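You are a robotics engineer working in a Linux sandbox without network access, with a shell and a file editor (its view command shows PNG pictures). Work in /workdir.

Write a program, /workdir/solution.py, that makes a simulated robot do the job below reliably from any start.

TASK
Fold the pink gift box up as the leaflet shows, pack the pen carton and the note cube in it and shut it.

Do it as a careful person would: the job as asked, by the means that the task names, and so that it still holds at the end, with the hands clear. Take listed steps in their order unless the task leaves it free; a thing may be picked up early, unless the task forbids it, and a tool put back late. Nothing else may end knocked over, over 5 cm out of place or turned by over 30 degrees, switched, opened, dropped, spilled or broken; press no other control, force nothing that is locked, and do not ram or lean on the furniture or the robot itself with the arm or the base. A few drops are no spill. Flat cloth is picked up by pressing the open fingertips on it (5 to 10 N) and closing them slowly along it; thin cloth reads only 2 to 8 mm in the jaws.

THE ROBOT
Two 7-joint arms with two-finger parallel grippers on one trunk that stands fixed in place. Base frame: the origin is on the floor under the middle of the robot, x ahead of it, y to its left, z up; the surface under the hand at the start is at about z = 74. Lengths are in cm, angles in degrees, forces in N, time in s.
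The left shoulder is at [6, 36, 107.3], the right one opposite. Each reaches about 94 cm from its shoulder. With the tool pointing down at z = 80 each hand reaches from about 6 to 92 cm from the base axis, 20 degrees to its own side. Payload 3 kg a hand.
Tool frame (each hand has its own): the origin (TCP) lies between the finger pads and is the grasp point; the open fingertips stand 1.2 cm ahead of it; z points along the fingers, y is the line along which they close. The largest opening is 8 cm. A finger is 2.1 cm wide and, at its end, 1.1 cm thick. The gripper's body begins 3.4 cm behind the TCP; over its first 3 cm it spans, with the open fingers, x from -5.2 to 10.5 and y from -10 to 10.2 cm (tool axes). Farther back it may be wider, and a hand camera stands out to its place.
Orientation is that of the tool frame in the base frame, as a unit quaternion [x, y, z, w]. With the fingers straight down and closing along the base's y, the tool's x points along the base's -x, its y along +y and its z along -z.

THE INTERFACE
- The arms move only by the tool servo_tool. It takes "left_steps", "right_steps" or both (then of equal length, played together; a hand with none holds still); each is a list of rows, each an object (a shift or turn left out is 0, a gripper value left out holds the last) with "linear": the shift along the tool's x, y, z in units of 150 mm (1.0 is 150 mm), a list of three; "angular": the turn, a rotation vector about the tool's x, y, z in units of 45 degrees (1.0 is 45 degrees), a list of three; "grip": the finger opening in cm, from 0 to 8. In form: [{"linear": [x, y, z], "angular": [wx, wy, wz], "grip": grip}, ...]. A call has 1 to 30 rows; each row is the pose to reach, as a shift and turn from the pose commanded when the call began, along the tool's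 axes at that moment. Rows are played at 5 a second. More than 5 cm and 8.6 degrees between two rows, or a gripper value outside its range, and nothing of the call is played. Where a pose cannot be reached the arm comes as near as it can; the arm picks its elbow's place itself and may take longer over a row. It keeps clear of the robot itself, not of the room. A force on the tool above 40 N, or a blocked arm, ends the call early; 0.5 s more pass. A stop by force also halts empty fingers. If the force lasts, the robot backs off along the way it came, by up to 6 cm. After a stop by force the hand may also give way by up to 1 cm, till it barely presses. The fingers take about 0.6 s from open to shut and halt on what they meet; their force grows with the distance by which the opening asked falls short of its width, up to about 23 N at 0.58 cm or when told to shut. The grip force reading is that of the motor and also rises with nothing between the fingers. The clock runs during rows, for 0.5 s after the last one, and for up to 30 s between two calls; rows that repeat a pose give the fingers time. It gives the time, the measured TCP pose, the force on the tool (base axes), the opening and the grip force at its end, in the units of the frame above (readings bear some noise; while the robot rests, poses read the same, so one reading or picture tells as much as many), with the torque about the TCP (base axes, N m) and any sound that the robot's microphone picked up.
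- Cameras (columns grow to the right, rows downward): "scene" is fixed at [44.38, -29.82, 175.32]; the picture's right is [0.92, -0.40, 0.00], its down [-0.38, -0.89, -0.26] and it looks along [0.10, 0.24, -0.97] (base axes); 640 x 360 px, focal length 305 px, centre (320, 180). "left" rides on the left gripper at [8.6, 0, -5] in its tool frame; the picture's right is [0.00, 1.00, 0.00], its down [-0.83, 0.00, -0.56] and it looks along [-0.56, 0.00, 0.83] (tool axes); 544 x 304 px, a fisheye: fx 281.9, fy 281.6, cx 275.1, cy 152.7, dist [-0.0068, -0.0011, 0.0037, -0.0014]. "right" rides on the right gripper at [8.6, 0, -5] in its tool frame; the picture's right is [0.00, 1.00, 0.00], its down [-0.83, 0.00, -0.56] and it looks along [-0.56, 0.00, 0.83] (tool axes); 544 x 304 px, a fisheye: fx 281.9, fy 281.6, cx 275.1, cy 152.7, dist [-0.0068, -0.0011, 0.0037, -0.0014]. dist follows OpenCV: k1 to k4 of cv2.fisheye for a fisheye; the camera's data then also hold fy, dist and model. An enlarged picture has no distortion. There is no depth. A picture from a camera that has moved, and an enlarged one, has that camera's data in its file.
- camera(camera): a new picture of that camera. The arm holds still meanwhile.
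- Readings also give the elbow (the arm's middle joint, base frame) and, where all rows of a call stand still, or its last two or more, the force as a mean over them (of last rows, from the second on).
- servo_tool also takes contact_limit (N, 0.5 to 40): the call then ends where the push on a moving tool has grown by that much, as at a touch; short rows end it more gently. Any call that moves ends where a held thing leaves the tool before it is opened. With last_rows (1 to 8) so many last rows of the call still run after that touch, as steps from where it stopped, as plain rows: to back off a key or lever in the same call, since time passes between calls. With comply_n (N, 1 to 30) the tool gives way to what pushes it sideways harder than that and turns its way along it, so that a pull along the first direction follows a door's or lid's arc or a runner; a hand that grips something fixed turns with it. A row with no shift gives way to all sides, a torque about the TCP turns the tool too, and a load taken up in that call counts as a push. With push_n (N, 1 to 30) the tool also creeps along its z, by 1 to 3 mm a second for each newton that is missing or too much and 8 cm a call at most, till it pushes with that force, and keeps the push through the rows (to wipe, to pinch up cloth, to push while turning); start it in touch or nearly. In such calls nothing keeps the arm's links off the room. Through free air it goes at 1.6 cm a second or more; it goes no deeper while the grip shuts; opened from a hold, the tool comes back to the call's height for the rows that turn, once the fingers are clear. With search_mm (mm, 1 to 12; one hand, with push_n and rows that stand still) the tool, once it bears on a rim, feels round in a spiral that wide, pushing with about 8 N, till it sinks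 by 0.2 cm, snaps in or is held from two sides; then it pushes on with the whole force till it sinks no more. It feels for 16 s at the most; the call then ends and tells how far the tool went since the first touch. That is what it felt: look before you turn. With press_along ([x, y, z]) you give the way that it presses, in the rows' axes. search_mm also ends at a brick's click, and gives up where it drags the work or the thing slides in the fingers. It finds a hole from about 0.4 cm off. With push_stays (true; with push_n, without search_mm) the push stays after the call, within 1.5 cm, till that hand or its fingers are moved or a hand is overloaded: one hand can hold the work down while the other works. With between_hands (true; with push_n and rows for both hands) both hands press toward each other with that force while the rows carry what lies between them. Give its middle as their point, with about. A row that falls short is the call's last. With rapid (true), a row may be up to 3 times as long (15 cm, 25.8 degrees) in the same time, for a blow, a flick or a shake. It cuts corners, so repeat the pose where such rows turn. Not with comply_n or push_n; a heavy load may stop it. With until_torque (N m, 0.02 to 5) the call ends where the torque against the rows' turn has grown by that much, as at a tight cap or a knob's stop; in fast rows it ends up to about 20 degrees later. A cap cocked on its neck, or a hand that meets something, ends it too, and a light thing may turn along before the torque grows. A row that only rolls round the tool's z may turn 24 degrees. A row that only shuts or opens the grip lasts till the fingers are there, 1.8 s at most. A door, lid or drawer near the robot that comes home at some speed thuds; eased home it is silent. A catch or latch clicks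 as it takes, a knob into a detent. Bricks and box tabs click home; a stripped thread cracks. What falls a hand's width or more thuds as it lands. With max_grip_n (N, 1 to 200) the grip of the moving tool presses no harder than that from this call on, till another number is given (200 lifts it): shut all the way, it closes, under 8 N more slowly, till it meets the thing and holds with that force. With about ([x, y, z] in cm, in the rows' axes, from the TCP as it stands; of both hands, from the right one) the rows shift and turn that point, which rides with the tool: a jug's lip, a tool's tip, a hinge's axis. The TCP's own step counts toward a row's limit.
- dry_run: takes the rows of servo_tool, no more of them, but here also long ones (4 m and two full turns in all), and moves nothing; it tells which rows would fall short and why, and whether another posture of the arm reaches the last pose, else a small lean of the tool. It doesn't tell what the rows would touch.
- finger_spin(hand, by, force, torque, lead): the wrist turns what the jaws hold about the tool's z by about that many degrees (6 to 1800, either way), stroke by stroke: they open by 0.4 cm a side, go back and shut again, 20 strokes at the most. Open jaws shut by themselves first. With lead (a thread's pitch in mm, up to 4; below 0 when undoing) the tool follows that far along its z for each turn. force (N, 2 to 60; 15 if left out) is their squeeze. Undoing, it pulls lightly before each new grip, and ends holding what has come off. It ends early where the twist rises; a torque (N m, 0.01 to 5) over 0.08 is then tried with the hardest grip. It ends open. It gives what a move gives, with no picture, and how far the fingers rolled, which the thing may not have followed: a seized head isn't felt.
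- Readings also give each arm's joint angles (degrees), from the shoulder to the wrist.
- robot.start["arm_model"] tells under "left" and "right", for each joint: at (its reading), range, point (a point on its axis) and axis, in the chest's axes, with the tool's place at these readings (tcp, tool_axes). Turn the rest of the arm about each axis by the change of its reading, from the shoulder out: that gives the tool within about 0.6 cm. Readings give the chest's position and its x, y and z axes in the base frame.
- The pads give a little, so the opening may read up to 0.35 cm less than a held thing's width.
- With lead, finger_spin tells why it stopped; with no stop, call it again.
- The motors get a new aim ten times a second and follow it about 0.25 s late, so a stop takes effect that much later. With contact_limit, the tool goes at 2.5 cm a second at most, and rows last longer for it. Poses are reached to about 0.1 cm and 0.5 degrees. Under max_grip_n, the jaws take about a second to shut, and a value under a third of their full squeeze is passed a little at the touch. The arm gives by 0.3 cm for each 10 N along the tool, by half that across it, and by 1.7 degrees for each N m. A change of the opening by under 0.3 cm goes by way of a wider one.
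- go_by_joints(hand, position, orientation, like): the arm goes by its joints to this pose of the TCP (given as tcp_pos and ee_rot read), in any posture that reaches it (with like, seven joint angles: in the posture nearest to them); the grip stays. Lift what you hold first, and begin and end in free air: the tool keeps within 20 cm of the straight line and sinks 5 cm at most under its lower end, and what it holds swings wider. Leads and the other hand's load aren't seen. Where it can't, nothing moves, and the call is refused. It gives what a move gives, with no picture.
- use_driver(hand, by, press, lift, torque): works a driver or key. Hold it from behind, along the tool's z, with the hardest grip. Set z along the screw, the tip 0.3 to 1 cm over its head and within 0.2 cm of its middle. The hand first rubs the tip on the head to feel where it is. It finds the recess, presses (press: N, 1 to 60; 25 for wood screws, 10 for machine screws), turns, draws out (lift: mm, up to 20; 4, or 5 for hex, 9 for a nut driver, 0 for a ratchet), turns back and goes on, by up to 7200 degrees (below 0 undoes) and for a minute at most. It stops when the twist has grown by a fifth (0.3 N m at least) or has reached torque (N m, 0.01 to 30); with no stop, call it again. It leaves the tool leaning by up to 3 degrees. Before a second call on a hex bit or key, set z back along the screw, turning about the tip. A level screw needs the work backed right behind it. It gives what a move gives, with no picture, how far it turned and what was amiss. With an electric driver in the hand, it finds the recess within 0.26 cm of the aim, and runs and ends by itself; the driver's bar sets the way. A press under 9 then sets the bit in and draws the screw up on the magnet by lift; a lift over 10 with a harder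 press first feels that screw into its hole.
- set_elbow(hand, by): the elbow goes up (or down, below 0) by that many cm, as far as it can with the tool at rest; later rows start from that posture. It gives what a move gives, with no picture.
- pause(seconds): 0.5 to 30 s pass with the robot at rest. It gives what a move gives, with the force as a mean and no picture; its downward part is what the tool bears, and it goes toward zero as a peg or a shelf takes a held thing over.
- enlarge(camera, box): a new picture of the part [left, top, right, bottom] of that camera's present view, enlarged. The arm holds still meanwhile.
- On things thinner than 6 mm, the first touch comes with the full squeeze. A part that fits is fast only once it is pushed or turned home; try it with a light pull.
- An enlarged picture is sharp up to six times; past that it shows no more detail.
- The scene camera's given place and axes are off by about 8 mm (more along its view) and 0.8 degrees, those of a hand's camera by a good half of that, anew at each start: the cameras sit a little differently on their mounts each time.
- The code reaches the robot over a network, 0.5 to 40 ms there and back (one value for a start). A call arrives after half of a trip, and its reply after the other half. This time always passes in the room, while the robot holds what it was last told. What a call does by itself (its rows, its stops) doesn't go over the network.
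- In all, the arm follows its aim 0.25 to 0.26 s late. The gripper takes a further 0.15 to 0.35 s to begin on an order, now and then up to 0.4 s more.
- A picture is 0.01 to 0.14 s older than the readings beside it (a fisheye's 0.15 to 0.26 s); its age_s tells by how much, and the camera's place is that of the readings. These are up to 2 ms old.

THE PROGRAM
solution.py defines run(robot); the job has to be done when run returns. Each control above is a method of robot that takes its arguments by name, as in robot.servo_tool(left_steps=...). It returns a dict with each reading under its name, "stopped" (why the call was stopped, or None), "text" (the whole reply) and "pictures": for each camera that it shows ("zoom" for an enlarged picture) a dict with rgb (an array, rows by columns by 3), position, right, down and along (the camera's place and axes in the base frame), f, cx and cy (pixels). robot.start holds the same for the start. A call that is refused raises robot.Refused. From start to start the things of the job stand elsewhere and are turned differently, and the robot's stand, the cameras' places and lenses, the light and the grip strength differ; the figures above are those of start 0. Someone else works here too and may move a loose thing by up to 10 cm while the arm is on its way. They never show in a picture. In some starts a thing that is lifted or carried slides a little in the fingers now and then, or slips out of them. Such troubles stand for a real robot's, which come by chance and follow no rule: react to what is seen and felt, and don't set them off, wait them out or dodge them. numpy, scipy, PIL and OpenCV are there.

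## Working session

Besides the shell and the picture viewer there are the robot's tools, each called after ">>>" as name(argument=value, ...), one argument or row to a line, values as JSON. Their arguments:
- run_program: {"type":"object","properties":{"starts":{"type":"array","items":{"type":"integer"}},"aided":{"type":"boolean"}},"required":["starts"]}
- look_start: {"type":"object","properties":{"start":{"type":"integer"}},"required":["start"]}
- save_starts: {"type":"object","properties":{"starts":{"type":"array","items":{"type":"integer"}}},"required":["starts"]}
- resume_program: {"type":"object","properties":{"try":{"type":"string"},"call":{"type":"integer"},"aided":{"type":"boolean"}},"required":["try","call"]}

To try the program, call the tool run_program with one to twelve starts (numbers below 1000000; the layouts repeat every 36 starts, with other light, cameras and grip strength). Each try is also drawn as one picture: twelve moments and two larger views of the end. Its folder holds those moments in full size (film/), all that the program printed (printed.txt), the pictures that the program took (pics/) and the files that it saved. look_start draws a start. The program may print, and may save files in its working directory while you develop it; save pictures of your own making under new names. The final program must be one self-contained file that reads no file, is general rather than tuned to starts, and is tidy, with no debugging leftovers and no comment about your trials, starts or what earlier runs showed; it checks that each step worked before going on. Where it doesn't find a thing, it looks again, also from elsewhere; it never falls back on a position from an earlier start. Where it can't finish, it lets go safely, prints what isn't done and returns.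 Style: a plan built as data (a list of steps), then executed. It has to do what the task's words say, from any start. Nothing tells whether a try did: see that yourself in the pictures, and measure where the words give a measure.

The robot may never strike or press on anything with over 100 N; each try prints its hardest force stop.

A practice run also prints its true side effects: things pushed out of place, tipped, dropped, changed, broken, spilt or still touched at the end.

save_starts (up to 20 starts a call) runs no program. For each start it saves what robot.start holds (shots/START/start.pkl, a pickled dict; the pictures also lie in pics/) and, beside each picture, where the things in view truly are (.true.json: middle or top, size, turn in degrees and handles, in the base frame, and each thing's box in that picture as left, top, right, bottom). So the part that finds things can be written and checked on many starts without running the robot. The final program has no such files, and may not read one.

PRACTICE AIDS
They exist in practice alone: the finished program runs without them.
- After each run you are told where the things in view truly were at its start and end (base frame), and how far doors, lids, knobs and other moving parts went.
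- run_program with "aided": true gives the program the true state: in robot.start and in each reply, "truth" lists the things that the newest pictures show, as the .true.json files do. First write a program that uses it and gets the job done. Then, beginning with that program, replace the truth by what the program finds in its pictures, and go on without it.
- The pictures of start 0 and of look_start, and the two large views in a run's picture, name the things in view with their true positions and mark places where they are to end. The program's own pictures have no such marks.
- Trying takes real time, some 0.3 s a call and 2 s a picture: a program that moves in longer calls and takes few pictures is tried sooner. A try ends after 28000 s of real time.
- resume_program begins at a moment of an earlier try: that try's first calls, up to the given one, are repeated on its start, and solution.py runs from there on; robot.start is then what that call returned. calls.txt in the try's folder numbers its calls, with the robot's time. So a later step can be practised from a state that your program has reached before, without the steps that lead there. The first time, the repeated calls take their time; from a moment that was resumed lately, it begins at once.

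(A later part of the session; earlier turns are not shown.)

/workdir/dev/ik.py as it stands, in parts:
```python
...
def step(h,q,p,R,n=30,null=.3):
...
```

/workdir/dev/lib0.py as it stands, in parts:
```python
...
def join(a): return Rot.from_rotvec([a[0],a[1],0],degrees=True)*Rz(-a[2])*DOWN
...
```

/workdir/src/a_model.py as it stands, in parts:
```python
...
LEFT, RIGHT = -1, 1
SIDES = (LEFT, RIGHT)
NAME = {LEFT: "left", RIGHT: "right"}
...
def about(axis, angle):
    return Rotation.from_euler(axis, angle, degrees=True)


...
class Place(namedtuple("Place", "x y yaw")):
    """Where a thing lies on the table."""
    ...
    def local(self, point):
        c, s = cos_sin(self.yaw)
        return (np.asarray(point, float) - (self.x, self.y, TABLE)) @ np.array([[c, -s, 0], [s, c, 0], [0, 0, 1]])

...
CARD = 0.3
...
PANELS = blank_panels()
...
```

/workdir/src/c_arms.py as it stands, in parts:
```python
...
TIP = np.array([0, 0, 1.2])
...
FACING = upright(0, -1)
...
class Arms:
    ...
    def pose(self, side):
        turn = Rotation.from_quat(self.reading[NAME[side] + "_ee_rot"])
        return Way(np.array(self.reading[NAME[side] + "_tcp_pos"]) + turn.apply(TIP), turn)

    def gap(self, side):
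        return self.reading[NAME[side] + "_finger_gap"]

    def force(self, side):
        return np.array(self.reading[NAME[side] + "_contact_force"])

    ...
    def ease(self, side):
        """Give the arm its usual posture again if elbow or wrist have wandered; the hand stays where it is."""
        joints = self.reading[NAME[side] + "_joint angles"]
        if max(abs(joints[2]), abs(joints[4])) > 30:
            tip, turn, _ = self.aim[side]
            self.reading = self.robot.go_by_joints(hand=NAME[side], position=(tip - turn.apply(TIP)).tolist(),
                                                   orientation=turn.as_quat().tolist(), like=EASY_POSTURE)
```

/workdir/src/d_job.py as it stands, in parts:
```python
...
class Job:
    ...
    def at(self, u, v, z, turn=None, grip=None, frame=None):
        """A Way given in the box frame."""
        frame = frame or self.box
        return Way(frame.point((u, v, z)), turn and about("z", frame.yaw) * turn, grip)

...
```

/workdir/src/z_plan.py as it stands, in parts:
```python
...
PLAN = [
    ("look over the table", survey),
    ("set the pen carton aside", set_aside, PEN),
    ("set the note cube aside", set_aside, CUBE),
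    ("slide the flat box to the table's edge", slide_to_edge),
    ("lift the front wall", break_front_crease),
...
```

View /tmp/m.png

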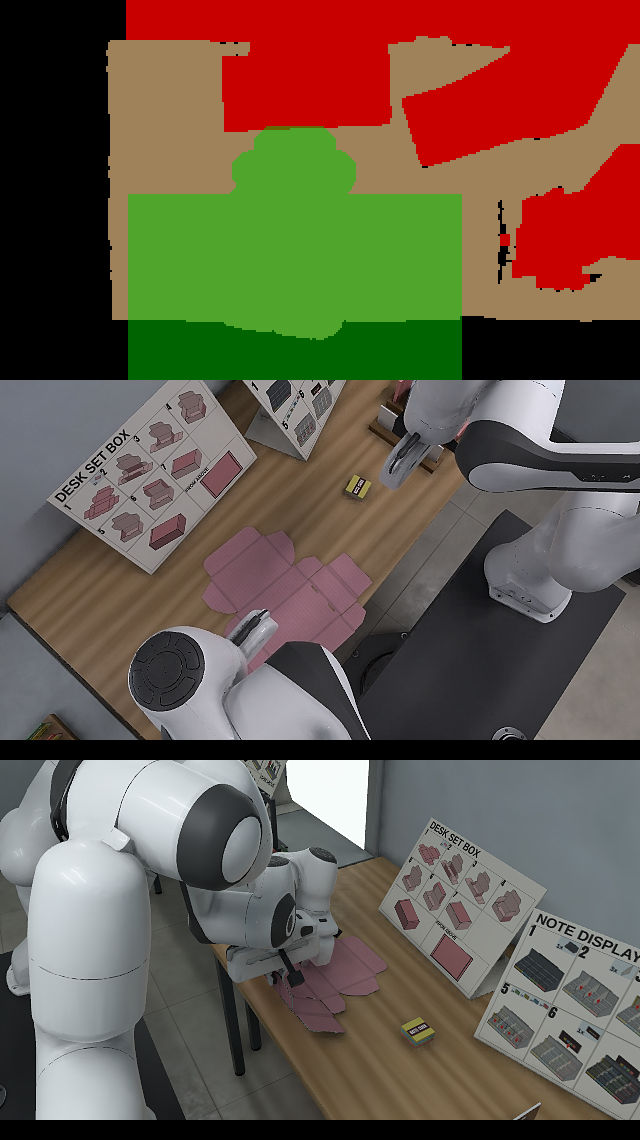

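```bash
cd /workdir; cat > dev/mock.py <<'E'
# offline kinematic mock: records the rows, reports clearances
import glob,numpy as np,cv2,sys
from scipy.spatial import cKDTree
for f in sorted(glob.glob('/workdir/src/*.py')): exec(open(f).read())
np.set_printoptions(precision=1,suppress=True,linewidth=200)
def blk(x,y,z,st=.6):
    ax=[np.linspace(a,b,max(2,int(np.ceil(abs(b-a)/st))+1)) for a,b in (x,y,z)]
    G=np.stack(np.meshgrid(*ax,indexing='ij'),-1); k=np.zeros(G.shape[:3],bool); k[[0,-1]]=1; k[:,[0,-1]]=1; k[:,:,[0,-1]]=1
    return G[k]
def hand(g):
    H={}
    tip=blk((-1.05,1.05),(g/2,g/2+1.1),(-.6,1.2),.3); arm=blk((-1.05,1.05),(0,1.2),(-3.4,-.6),.3); arm[:,1]+=g/2+np.clip((-.6-arm[:,2])*.95,0,1.4)
    H['tip']=np.vstack([tip,tip*[1,-1,1]]); H['finger']=np.vstack([arm,arm*[1,-1,1]])
    H['body']=blk((-1.9,1.9),(-10.1,10.1),(-10.5,-3.4)); H['black']=blk((-5.2,-2.7),(-1.7,1.7),(-8,-4.4))
    H['cam']=np.vstack([about('y',-34).apply(blk((-1.5,1.5),(-1.5,1.5),(-1.5,1.5)))+[9.3,0,-6.5],np.linspace((3,0,-9.3),(8.4,0,-7.2),10)])
    a,z=np.meshgrid(np.linspace(0,6.28,24),np.linspace(-28,-11,12)); H['wrist']=np.vstack([np.stack([4.4*np.cos(a),4.4*np.sin(a),z],-1).reshape(-1,3),about('z',-135).apply(blk((3,9),(-2,2),(-14.5,-11),1))])
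    return H
def pts(tip,turn,g): return {k:turn.apply(P-TIP)+tip for k,P in hand(g).items()}
def frames(folds):
    F={None:(np.eye(3),np.array([0,0,CARD/2]))}
    for name,(parent,point,axis,outline) in PANELS.items():
        turn,shift=F[parent]; fold=cv2.Rodrigues(axis*np.radians(folds.get(name,0.0)))[0]; F[name]=turn@fold,shift+turn@(point-fold@point)
    return F
def pdist(P,fr,outline):
    Q=(P-fr[1])@fr[0]; V=outline[::2,:2]; lo,hi=V.min(0)-3,V.max(0)+3
    Q=Q[(abs(Q[:,2])<3)&(Q[:,:2]>lo).all(1)&(Q[:,:2]<hi).all(1)]
    if not len(Q): return 9
    c=outline[:,:2].astype(np.float32); e=np.array([max(0,-cv2.pointPolygonTest(c,(float(q[0]),float(q[1])),True)) for q in Q])
    return np.hypot(e,Q[:,2]).min()-.15
class Mock:
    class Refused(Exception): pass
    def __init__(s,box=Place(50,0,-90)):
        s.P={d:[box.point((d*27,-5,24)),about('z',box.yaw)*FACING,8] for d in SIDES}; s.start=s.read(); s.rec=[]; s.n=0; s.tag=''
    def read(s):
        r={'stopped':None,'text':''}
        for d,(t,R,g) in s.P.items():
            n=NAME[d]; r.update({n+'_tcp_pos':t-R.apply(TIP),n+'_ee_rot':R.as_quat(),n+'_finger_gap':g,n+'_contact_force':[0,0,20],n+'_joint angles':[0]*7})
        return r
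    def pause(s,seconds): return s.read()
    def servo_tool(s,**k):
        s.n+=1; S={d:list(s.P[d]) for d in SIDES}
        for i in range(len(k.get('left_steps') or k['right_steps'])):
            for d in SIDES:
                if NAME[d]+'_steps' in k:
                    row=k[NAME[d]+'_steps'][i]; t,R,_=S[d]; N=R*Rotation.from_rotvec(np.array(row['angular'])*45,degrees=True)
                    p=t-R.apply(TIP)+R.apply(np.array(row['linear'])*15)+N.apply(TIP); o=s.P[d]
                    assert np.linalg.norm(p-N.apply(TIP)-o[0]+o[1].apply(TIP))<5 and np.degrees((o[1].inv()*N).magnitude())<8.6,(s.tag,s.n,i)
                    s.P[d]=[p,N,row.get('grip',o[2])]
            s.rec.append((s.tag,s.n,[d for d in SIDES if NAME[d]+'_steps' in k],{d:list(s.P[d]) for d in SIDES},s.job.box,dict(s.job.folds)))
        return s.read()
def require(*a): pass
def measure(*a,**k): pass
def mockjob(folds={},anchor=None):
    m=Mock(); j=m.job=Job(m); j.box=j.work_place=j.flat_place=j.edge_place=Place(50,0,-90); j.folds=dict(folds); return m,j
def play(m,j,plan):
    for title,step,*d in plan: m.tag=title; step(j,*d)
def report(m,lim=1.0,since=0,parts=('finger','body','black','cam','wrist'),hands=4):
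    out={}
    for tag,n,ds,P,box,folds in m.rec[since:]:
        F=frames(folds); H={d:{k:box.local(p) for k,p in pts(*P[d]).items()} for d in SIDES}
        def put(key,v,d):
            key=(n,tag,key)
            if v<out.get(key,(99,))[0]: out[key]=(v,box.local(P[d][0]))
        for d in ds:
            for k in parts:
                if H[d][k][:,2].min()<lim and k!='tip': put(f'{NAME[d][0]} {k}/table',H[d][k][:,2].min(),d)
                for name in PANELS:
                    v=pdist(H[d][k],F[name],PANELS[name][3])
                    if v<(lim if k not in('tip','finger') else .25): put(f'{NAME[d][0]} {k}/{name}',v,d)
        v=cKDTree(np.vstack(list(H[LEFT].values()))).query(np.vstack(list(H[RIGHT].values())),distance_upper_bound=hands)[0].min()
        if v<hands: put('hands',v,ds[0])
    last=None
    for (n,tag,key),(v,p) in out.items():
        if tag!=last: print('==',tag); last=tag
        print(f'  #{n} {key} {v:.1f} at {p}')
def draw(m,i,name='/tmp/m.png',s=11):
    tag,n,ds,P,box,folds=m.rec[i]; F=frames(folds); ims=[]
    for ax in ((0,1),(0,2),(1,2)):
        im=np.full((440,520,3),255,np.uint8); o=np.array([260,260 if ax[1]==1 else 420]); px=lambda Q:(Q[:,ax]*[s,-s]+o).astype(np.int32)
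        for d,c in zip(SIDES,((200,100,0),(0,150,0))):
            for Q in pts(*P[d]).values():
                for q in px(box.local(Q)): cv2.circle(im,tuple(map(int,q)),0,c,-1)
        for k in PANELS: cv2.polylines(im,[px(PANELS[k][3]@F[k][0].T+F[k][1])],True,(120,0,220),1)
        ims.append(im)
    cv2.imwrite(name,np.hstack(ims))
E
cat > /tmp/t.py <<'E'
exec(open('/workdir/dev/mock.py').read())
m,j=mockjob(); play(m,j,PLAN[4:])
G=np.full((50,100),9.)
for tag,n,ds,P,box,folds in m.rec:
    for d in ds:
        Q=box.local(np.vstack(list(pts(*P[d]).values()))); Q=Q[Q[:,2]<5]
        np.minimum.at(G,(np.clip(25-np.round(Q[:,1]).astype(int),0,49),np.round(Q[:,0]).astype(int)+50),Q[:,2])
print('     '+''.join(str(abs(u)//10) if u%10==0 else ' ' for u in range(15,45)))
for i in range(0,48,1): print(f'{25-i:4d}',''.join('.' if v>=4 else '#' if v<2.6 else '+' if v<3.2 else '-' for v in np.minimum(G[i,65:95],G[i,35:5:-1])))
E
python3 /tmp/t.py
```

```text
          2         3         4    
  25 ..............................
  24 ..............................
  23 ..............................
  22 ..............................
  21 ..............................
  20 ..............................
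  19 ..............................
  18 ..............................
  17 ..............................
  16 ..............................
  15 ...++++++-....................
  14 ...++++++-....................
  13 ..+++++++-....................
  12 -++++++++-....................
  11 -++++++++-..------............
  10 +###+#+++-..+++-+--...........
   9 ######+++-.-+#+#+#+-..........
   8 ######+++--+##+-+#--..........
   7 ######+++-+##++-+-............
   6 #############++-++-...........
   5 ##############++++............
   4 #############+#-++-...........
   3 #############++---............
   2 ##############+-..............
   1 ##############+---............
   0 ##############+-+--...........
  -1 ##############+#+#+-..........
  -2 ##################+-..........
  -3 ##################+-..........
  -4 ##################+-..........
  -5 ##################+-..........
  -6 ###+#########+#-++-...........
  -7 ###++########++---............
  -8 ##############+-..............
  -9 ######+++--++#+-..............
 -10 +##++#+++--++#+-+--...........
 -11 .++++--++--++#+--#+-..........
 -12 ..+++-.++--++++.+--...........
 -13 ...++-.++--++++.--............
 -14 ...++-.++--++++...............
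 -15 ...++-.++-....................
 -16 ...++-.++-....................
 -17 ..............................
 -18 ..............................
 -19 ..............................
 -20 ..............................
 -21 ..............................
 -22 ..............................
```

```bash
cd /workdir; for r in 038 040 041; do echo $r; grep -n -E "lw" runs/${r}_start8/log.txt | sed -E "s/'?[lr](be|fe|iw|ow|wt)'?[:=] ?[0-9.]+,? ?//g" | cut -c1-140 | head -14; done; tail -25 runs/041_start8/solution.py | cut -c1-230
```

```text
038
4:   box [43.2, 11.4, 74.3] -91.0 1 {'bw': 85.0, 'fw': 84.7, }
6:   box [43.1, 11.3, 74.4] -91.0 1 {'bw': 90.1, 'fw': 85.7, 'l': 6.1, 'rlw': 11.0, }
8:   box [43.3, 11.4, 74.8] -90.0 3 {'bw': 91.4, 'fw': 87.7, 'l': 4.8, 'rlw': 47.5, }
10:   box [43.3, 11.2, 75.2] -90.0 5 {'bw': 91.4, 'fw': 88.9, 'l': -1.3, 'rlw': 86.3, }
12:   box [43.3, 11.2, 74.7] -90.0 3 {'bw': 91.4, 'fw': 84.9, 'l': -2.0, 'rlw': 125.6, }
14:   box [43.2, 11.2, 74.7] -91.0 3 {'bw': 87.9, 'fw': 84.0, 'l': 2.9, 'rlw': 172.0, }
15:   box [43.2, 11.2, 74.7] -91.0 3 {'bw': 87.9, 'fw': 84.0, 'l': 2.9, 'rlw': 172.0, }
18:   box [43.2, 11.1, 74.6] -91.0 2 {'bw': 89.0, 'fw': 84.3, 'rlw': 102.3, }
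040
3:   box [43.3, 9.9, 74.1] -91.0 0 {'bw': 91.2, 'fw': 88.1, 'rlw': 98.6, }
5:   box [43.3, 9.9, 74.2] -91.0 1 {'bw': 91.3, 'fw': 88.5, 'llw': 8.6, 'l': 4.4, 'rlw': 98.2, }
7:   box [43.3, 9.8, 74.5] -91.0 3 {'bw': 91.4, 'fw': 90.8, 'llw': 39.5, 'l': 3.9, 'rlw': 96.8, }
9:   box [43.4, 9.8, 74.5] -92.0 4 {'bw': 91.4, 'fw': 91.4, 'llw': 89.3, 'l': -1.7, }
11:   box [43.4, 9.7, 74.1] -92.0 0 {'bw': 90.4, 'fw': 88.2, 'llw': 124.4, 'l': -3.7, }
13:   box [43.4, 9.8, 74.1] -91.0 0 {'bw': 87.0, 'fw': 88.1, 'llw': 172.0, 'l': 3.2, }
14:   box [43.4, 9.8, 74.2] -91.0 0 {'bw': 87.0, 'fw': 88.1, 'llw': 172.0, 'l': 2.9, }
17:   box [43.4, 9.8, 74.2] -91.0 0 {'bw': 87.1, 'fw': 88.1, 'llw': 97.2, }
19:   box [43.4, 9.8, 74.1] -91.0 0 {'llw': 97.2, 'rlw': 96.8, }
26:   box [43.4, 9.8, 74.1] -91.0 0 {'bw': 87.1, 'fw': 88.1, 'llw': 97.2, 'rlw': 96.8, }
29:   box [43.4, 9.8, 74.1] -91.0 0 {'bw': 87.1, 'fw': 88.1, 'llw': 97.2, }
041
6:   box [53.7, 1.9, 74.1] -90.0 0 {'rlw': 96.8, }
    C=H+11.45*d; Bk=C-a*d+.15*n; Fr=C+c*f+.15*m; y=Bk-Fr; t=np.degrees(np.arctan2(y[1],y[0])); M=(Bk+Fr)/2
    return b.pose((u,M[0],M[1]),wall(90-t,sg),g=np.linalg.norm(y))
def close(b,sg=-1):
    W,A=hands(sg); p=cup(b,sg,86,100,1.2,3.3); p=(p[0]+b.B.apply([0,.3,0]),p[1],p[2]+.6)
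    b.go(**{W:[b.pose((0,0,27),wall(80,sg)),(p[0]+[0,0,6],p[1],p[2])]}); b.J(W)
    b.go(**{W:[(p[0]+[0,0,2],p[1]),(None,)]},v=1); b.angles()
    b.go(**{W:[p,(None,)]},v=.7); b.angles()
    for seg in (((84,100,1.3,3.3),(76,100,1.6,3.3),(68,100,1.9,3.3)),((60,100,2.2,3.3),(50,102,3,3.2),(40,104,4,3)),((33,106,4.7,2.9),(27,106,5.3,2.8)),((22,106,5.7,2.8),(17,102,6,2.8))):
        b.go(**{W:[cup(b,sg,*x) for x in seg]+[(None,)]},v=1); b.angles()
    b.cam('scene')
    def press(phi,r=6.3): c,s=cs(phi); return b.pose((0,6.3-r*c-4,5.78+r*s),wall(90,sg),g=8)
    b.go(**{W:[press(16),(None,),(None,)]},v=1); b.angles()
    b.go(**{W:[press(-6)]},v=.3,contact_limit=8); b.angles()
    b.note(b.r.pause(seconds=10)); b.angles()
    b.go(**{W:[b.rel(W,(0,0,10))]},v=1); b.cam(W); b.angles()
    b.note(b.r.pause(seconds=10)); b.cam(W); b.angles()
def run(robot):
    b=Bot(robot); b.setbox([43.4,9.8,0],-91); sg=-1; W,A=hands(sg)
    b.go(left=[b.pose((-28,2,20),side(-1,70)),b.pose((-30,4,22),D)]); b.jump('left',b.pose((-32,4,22),D),HOME['left'])
    p=b.B.inv().apply(b.cmd['right'][0]-b.c); R=b.B.inv()*b.cmd['right'][1]
    b.setbox([54,2,0],-90); b.go(right=[b.pose(p+[0,0,.2],R,off=(0,0,0))],v=1.5)
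    b.go(right=[b.rel('right',(0,0,0),g=4)]*4+[b.rel('right',(.5,-.3,7)),b.pose((6,-13,16),vert((1,0))),b.pose((30,-8,20),D)],v=3); b.jump('right',b.pose((32,0,22),D),HOME['right']); b.cam('scene'); b.angles(); b.setbox()
    pack(b); b.setbox()
    flapfold(b)
    close(b)
```

```bash
cd /workdir; sed -E "s/'?[lr](be|fe|iw|ow|wt)'?[:=] ?[0-9.]+,? ?//g" runs/052_start8/log.txt | cut -c1-150 | head -60
```

```text
   box [49.8, 2.1, 74.1] -90.0 0 {'llw': 97.1, 'rlw': 96.8, }
#3 r tip=[32.68 -9.69  1.44] e=0.10 F=[ 0.6  0.4 -0.3] g=5.01
#4 r tip=[32.51 -9.89 11.97] e=0.35 F=[-0.4 -0.1 -1.1] g=5.01
#5 r tip=[-0.15 -2.32  9.95] e=0.36 F=[ 1.1 -0.1  0.7] g=5.01
   box [49.8, 2.1, 74.1] -90.0 0 {'bw': 83.9, 'fw': 88.1, 'llw': 97.1, 'l': -30.8, }
#7 r tip=[-0.03  2.46  6.06] e=0.25 F=[0.4 0.6 0. ] g=5.01
#8 r tip=[-0.06  2.99  2.08] e=0.13 F=[-0.4 -0.6 -0.2] g=5.01
   box [49.8, 2.1, 74.1] -90.0 0 {'bw': 83.9, 'fw': 88.1, 'l': -32.6, }
#10 r tip=[-0.1  -5.9  11.77] e=0.27 F=[ 0.1  1.  -0.1] g=6.5
   box [49.8, 2.1, 74.1] -90.0 0 {'bw': 83.9, 'fw': 88.1, 'l': -32.6, }
{'name': 'note cube', 'centre': [52.9, 2.2, 75.5], 'size': [5.1, 5.1, 2.4], 'yaw': 90.0, 'tilt': 0, 'foot_top_z': [74.3, 76.7]}
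   box [49.8, 2.1, 74.1] -90.0 0 {'bw': 83.9, 'fw': 88.1, }
#15 r tip=[-0.14 -7.84  6.29] e=0.23 F=[ 0.4 -0.5  0.1] g=4.01
#16 r tip=[ 0.06 -6.26  5.8 ] e=0.13 F=[-0.3 -1.   0.6] g=4.01
   box [49.8, 2.1, 74.1] -90.0 0 {'bw': 83.9, 'fw': 88.1, }
#18 l tip=[-0.35 17.17 13.73] e=0.48 F=[ 0.8  0.2 -0.1] g=0.0
   J left [12.4, 49.0, 21.2, 72.7, -8.7, 74.3, -147.7]
   box [49.8, 2.1, 74.1] -90.0 0 {'fw': 88.1, 'llw': 90.0, 'l': -32.6, 'tf': 49.4}
#20 l tip=[ 0.07  6.88 16.16] e=0.24 F=[0.6 0.5 0.1] g=0.0
   box [49.7, 2.1, 74.2] -90.0 0 {'fw': 88.1, 'llw': 90.0, 'l': 4.6, 'rlw': 96.8, 'tf': 49.5}
#21 l tip=[ 0.07  3.07 12.52] e=0.18 F=[0.6 2.  0.2] g=0.0
   box [49.6, 2.1, 74.1] -90.0 0 {'bw': 91.0, 'fw': 88.1, 'llw': 90.0, 'l': 26.7, 'rlw': 96.8, 'tf': 49.4}
#22 l tip=[-0.01  2.16  9.19] e=0.28 F=[ 1.4 -0.5  3.6] g=0.0
   box [49.6, 2.1, 74.1] -90.0 0 {'bw': 91.4, 'fw': 88.2, 'llw': 90.0, 'l': 49.5, 'rlw': 96.8, 'tf': 49.1}
#23 r tip=[  0.11 -11.6   13.08] e=0.17 F=[-0.8  0.5 -0.4] g=4.0
   box [49.4, 2.2, 74.2] -90.0 0 {'bw': 91.4, 'fw': 88.2, 'llw': 90.0, 'l': 48.5, 'rlw': 96.8, 'tf': 49.1}
#25 r tip=[-0.01 -7.81 11.27] e=0.22 F=[ 0.4 -3.6  0.8] g=4.0
   box [49.3, 2.2, 74.1] -90.0 0 {'bw': 91.4, 'fw': 88.2, 'llw': 90.0, 'l': 46.4, 'rlw': 96.8, 'tf': 67.1}
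#26 r tip=[ 0.07 -6.89 10.23] e=0.30 F=[ 0.7 -2.4 -0.3] g=4.04
   box [49.3, 2.2, 74.1] -90.0 0 {'bw': 91.4, 'fw': 88.2, 'llw': 90.0, 'l': 45.9, 'rlw': 96.8, 'tf': 85.0}
#27 r tip=[ 0.04 -6.04  9.62] e=0.24 F=[-0.5 -4.3  0. ] g=4.04
   box [49.3, 2.2, 74.1] -90.0 0 {'bw': 91.4, 'fw': 88.2, 'llw': 90.0, 'l': 46.2, 'rlw': 96.8, 'tf': 96.9}
#28 r tip=[ 0.02 -5.43  9.37] e=0.25 F=[ 1.7 -4.3  0.1] g=4.04
   box [49.3, 2.2, 74.1] -90.0 0 {'bw': 91.4, 'fw': 88.2, 'llw': 90.0, 'l': 45.8, 'rlw': 96.8, 'tf': 107.3}
#29 l tip=[0.02 1.73 8.56] e=0.56 F=[-1.3  2.2  8.1] g=0.0 r tip=[-0.   -5.82  7.74] e=0.32 F=[ 0.5 -3.8 -1.1] g=4.01
   box [49.3, 2.2, 74.1] -90.0 0 {'bw': 91.4, 'fw': 88.2, 'llw': 90.0, 'l': 55.1, 'rlw': 96.8, 'tf': 110.4}
#30 l tip=[0.01 0.45 7.6 ] e=0.40 F=[-1.2  6.3  2.8] g=0.0 r tip=[-0.02 -6.19  6.46] e=0.44 F=[-0.9 -5.8  7. ] g=3.97
   box [49.1, 2.2, 74.1] -90.0 0 {'bw': 91.4, 'fw': 88.3, 'llw': 90.0, 'l': 68.6, 'rlw': 96.8, 'tf': 116.3}
#32 r tip=[-0.03 -8.95  6.3 ] e=0.15 F=[0.2 0.2 0.2] g=3.97
   box [49.0, 2.1, 74.1] -90.0 0 {'bw': 91.4, 'fw': 84.2, 'llw': 90.0, 'l': 70.1, 'rlw': 96.8, 'tf': 97.4}
#34 l tip=[0.05 0.15 7.15] e=0.33 F=[-1.  -0.6  4.7] g=0.0
   box [49.0, 2.1, 74.1] -90.0 0 {'bw': 91.4, 'fw': 83.7, 'llw': 90.0, 'l': 73.2, 'rlw': 96.8, 'tf': 96.8}
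#35 l tip=[0.04 0.05 6.74] e=0.43 F=[-1.7 -1.8  5.9] g=0.0
   box [49.0, 2.1, 74.1] -90.0 0 {'bw': 91.4, 'fw': 83.7, 'llw': 90.0, 'l': 78.9, 'rlw': 96.8, 'tf': 95.5}
#36 l tip=[0.06 0.08 6.13] e=0.32 F=[-0.5 -1.2  4.5] g=0.0
   box [49.0, 2.1, 74.1] -90.0 0 {'bw': 91.4, 'fw': 83.7, 'llw': 90.0, 'l': 87.4, 'rlw': 96.8, 'tf': 91.2}
#37 l tip=[0.08 0.1  5.87] e=0.55 F=[-2.6 -4.5 10.2] g=0.0
   box [49.1, 2.1, 74.1] -90.0 0 {'bw': 91.2, 'fw': 83.7, 'llw': 90.0, 'l': 91.1, 'rlw': 96.8, 'tf': 88.2}
#38 l tip=[0.07 0.21 5.82] e=1.00 F=[-3.2 -5.2 23. ] g=0.0
   box [49.1, 2.1, 74.1] -90.0 0 {'bw': 90.1, 'fw': 83.7, 'llw': 90.0, 'l': 92.3, 'rlw': 96.8, 'tf': 86.9}
   box [49.1, 2.1, 74.1] -90.0 0 {'bw': 89.7, 'fw': 83.7, 'llw': 90.0, 'l': 92.6, 'rlw': 96.8, 'tf': 86.6}
#39 l tip=[-0.03  0.12 12.97] e=0.15 F=[ 0.3 -0.1  0.4] g=0.0
   box [49.1, 2.1, 74.1] -90.0 0 {'bw': 89.8, 'fw': 83.7, 'llw': 90.0, 'l': 92.5, 'rlw': 96.8, 'tf': 86.6}
   box [49.1, 2.1, 74.1] -90.0 0 {'bw': 89.8, 'fw': 83.7, 'llw': 90.0, 'l': 92.5, 'rlw': 96.8, 'tf': 86.6}
```

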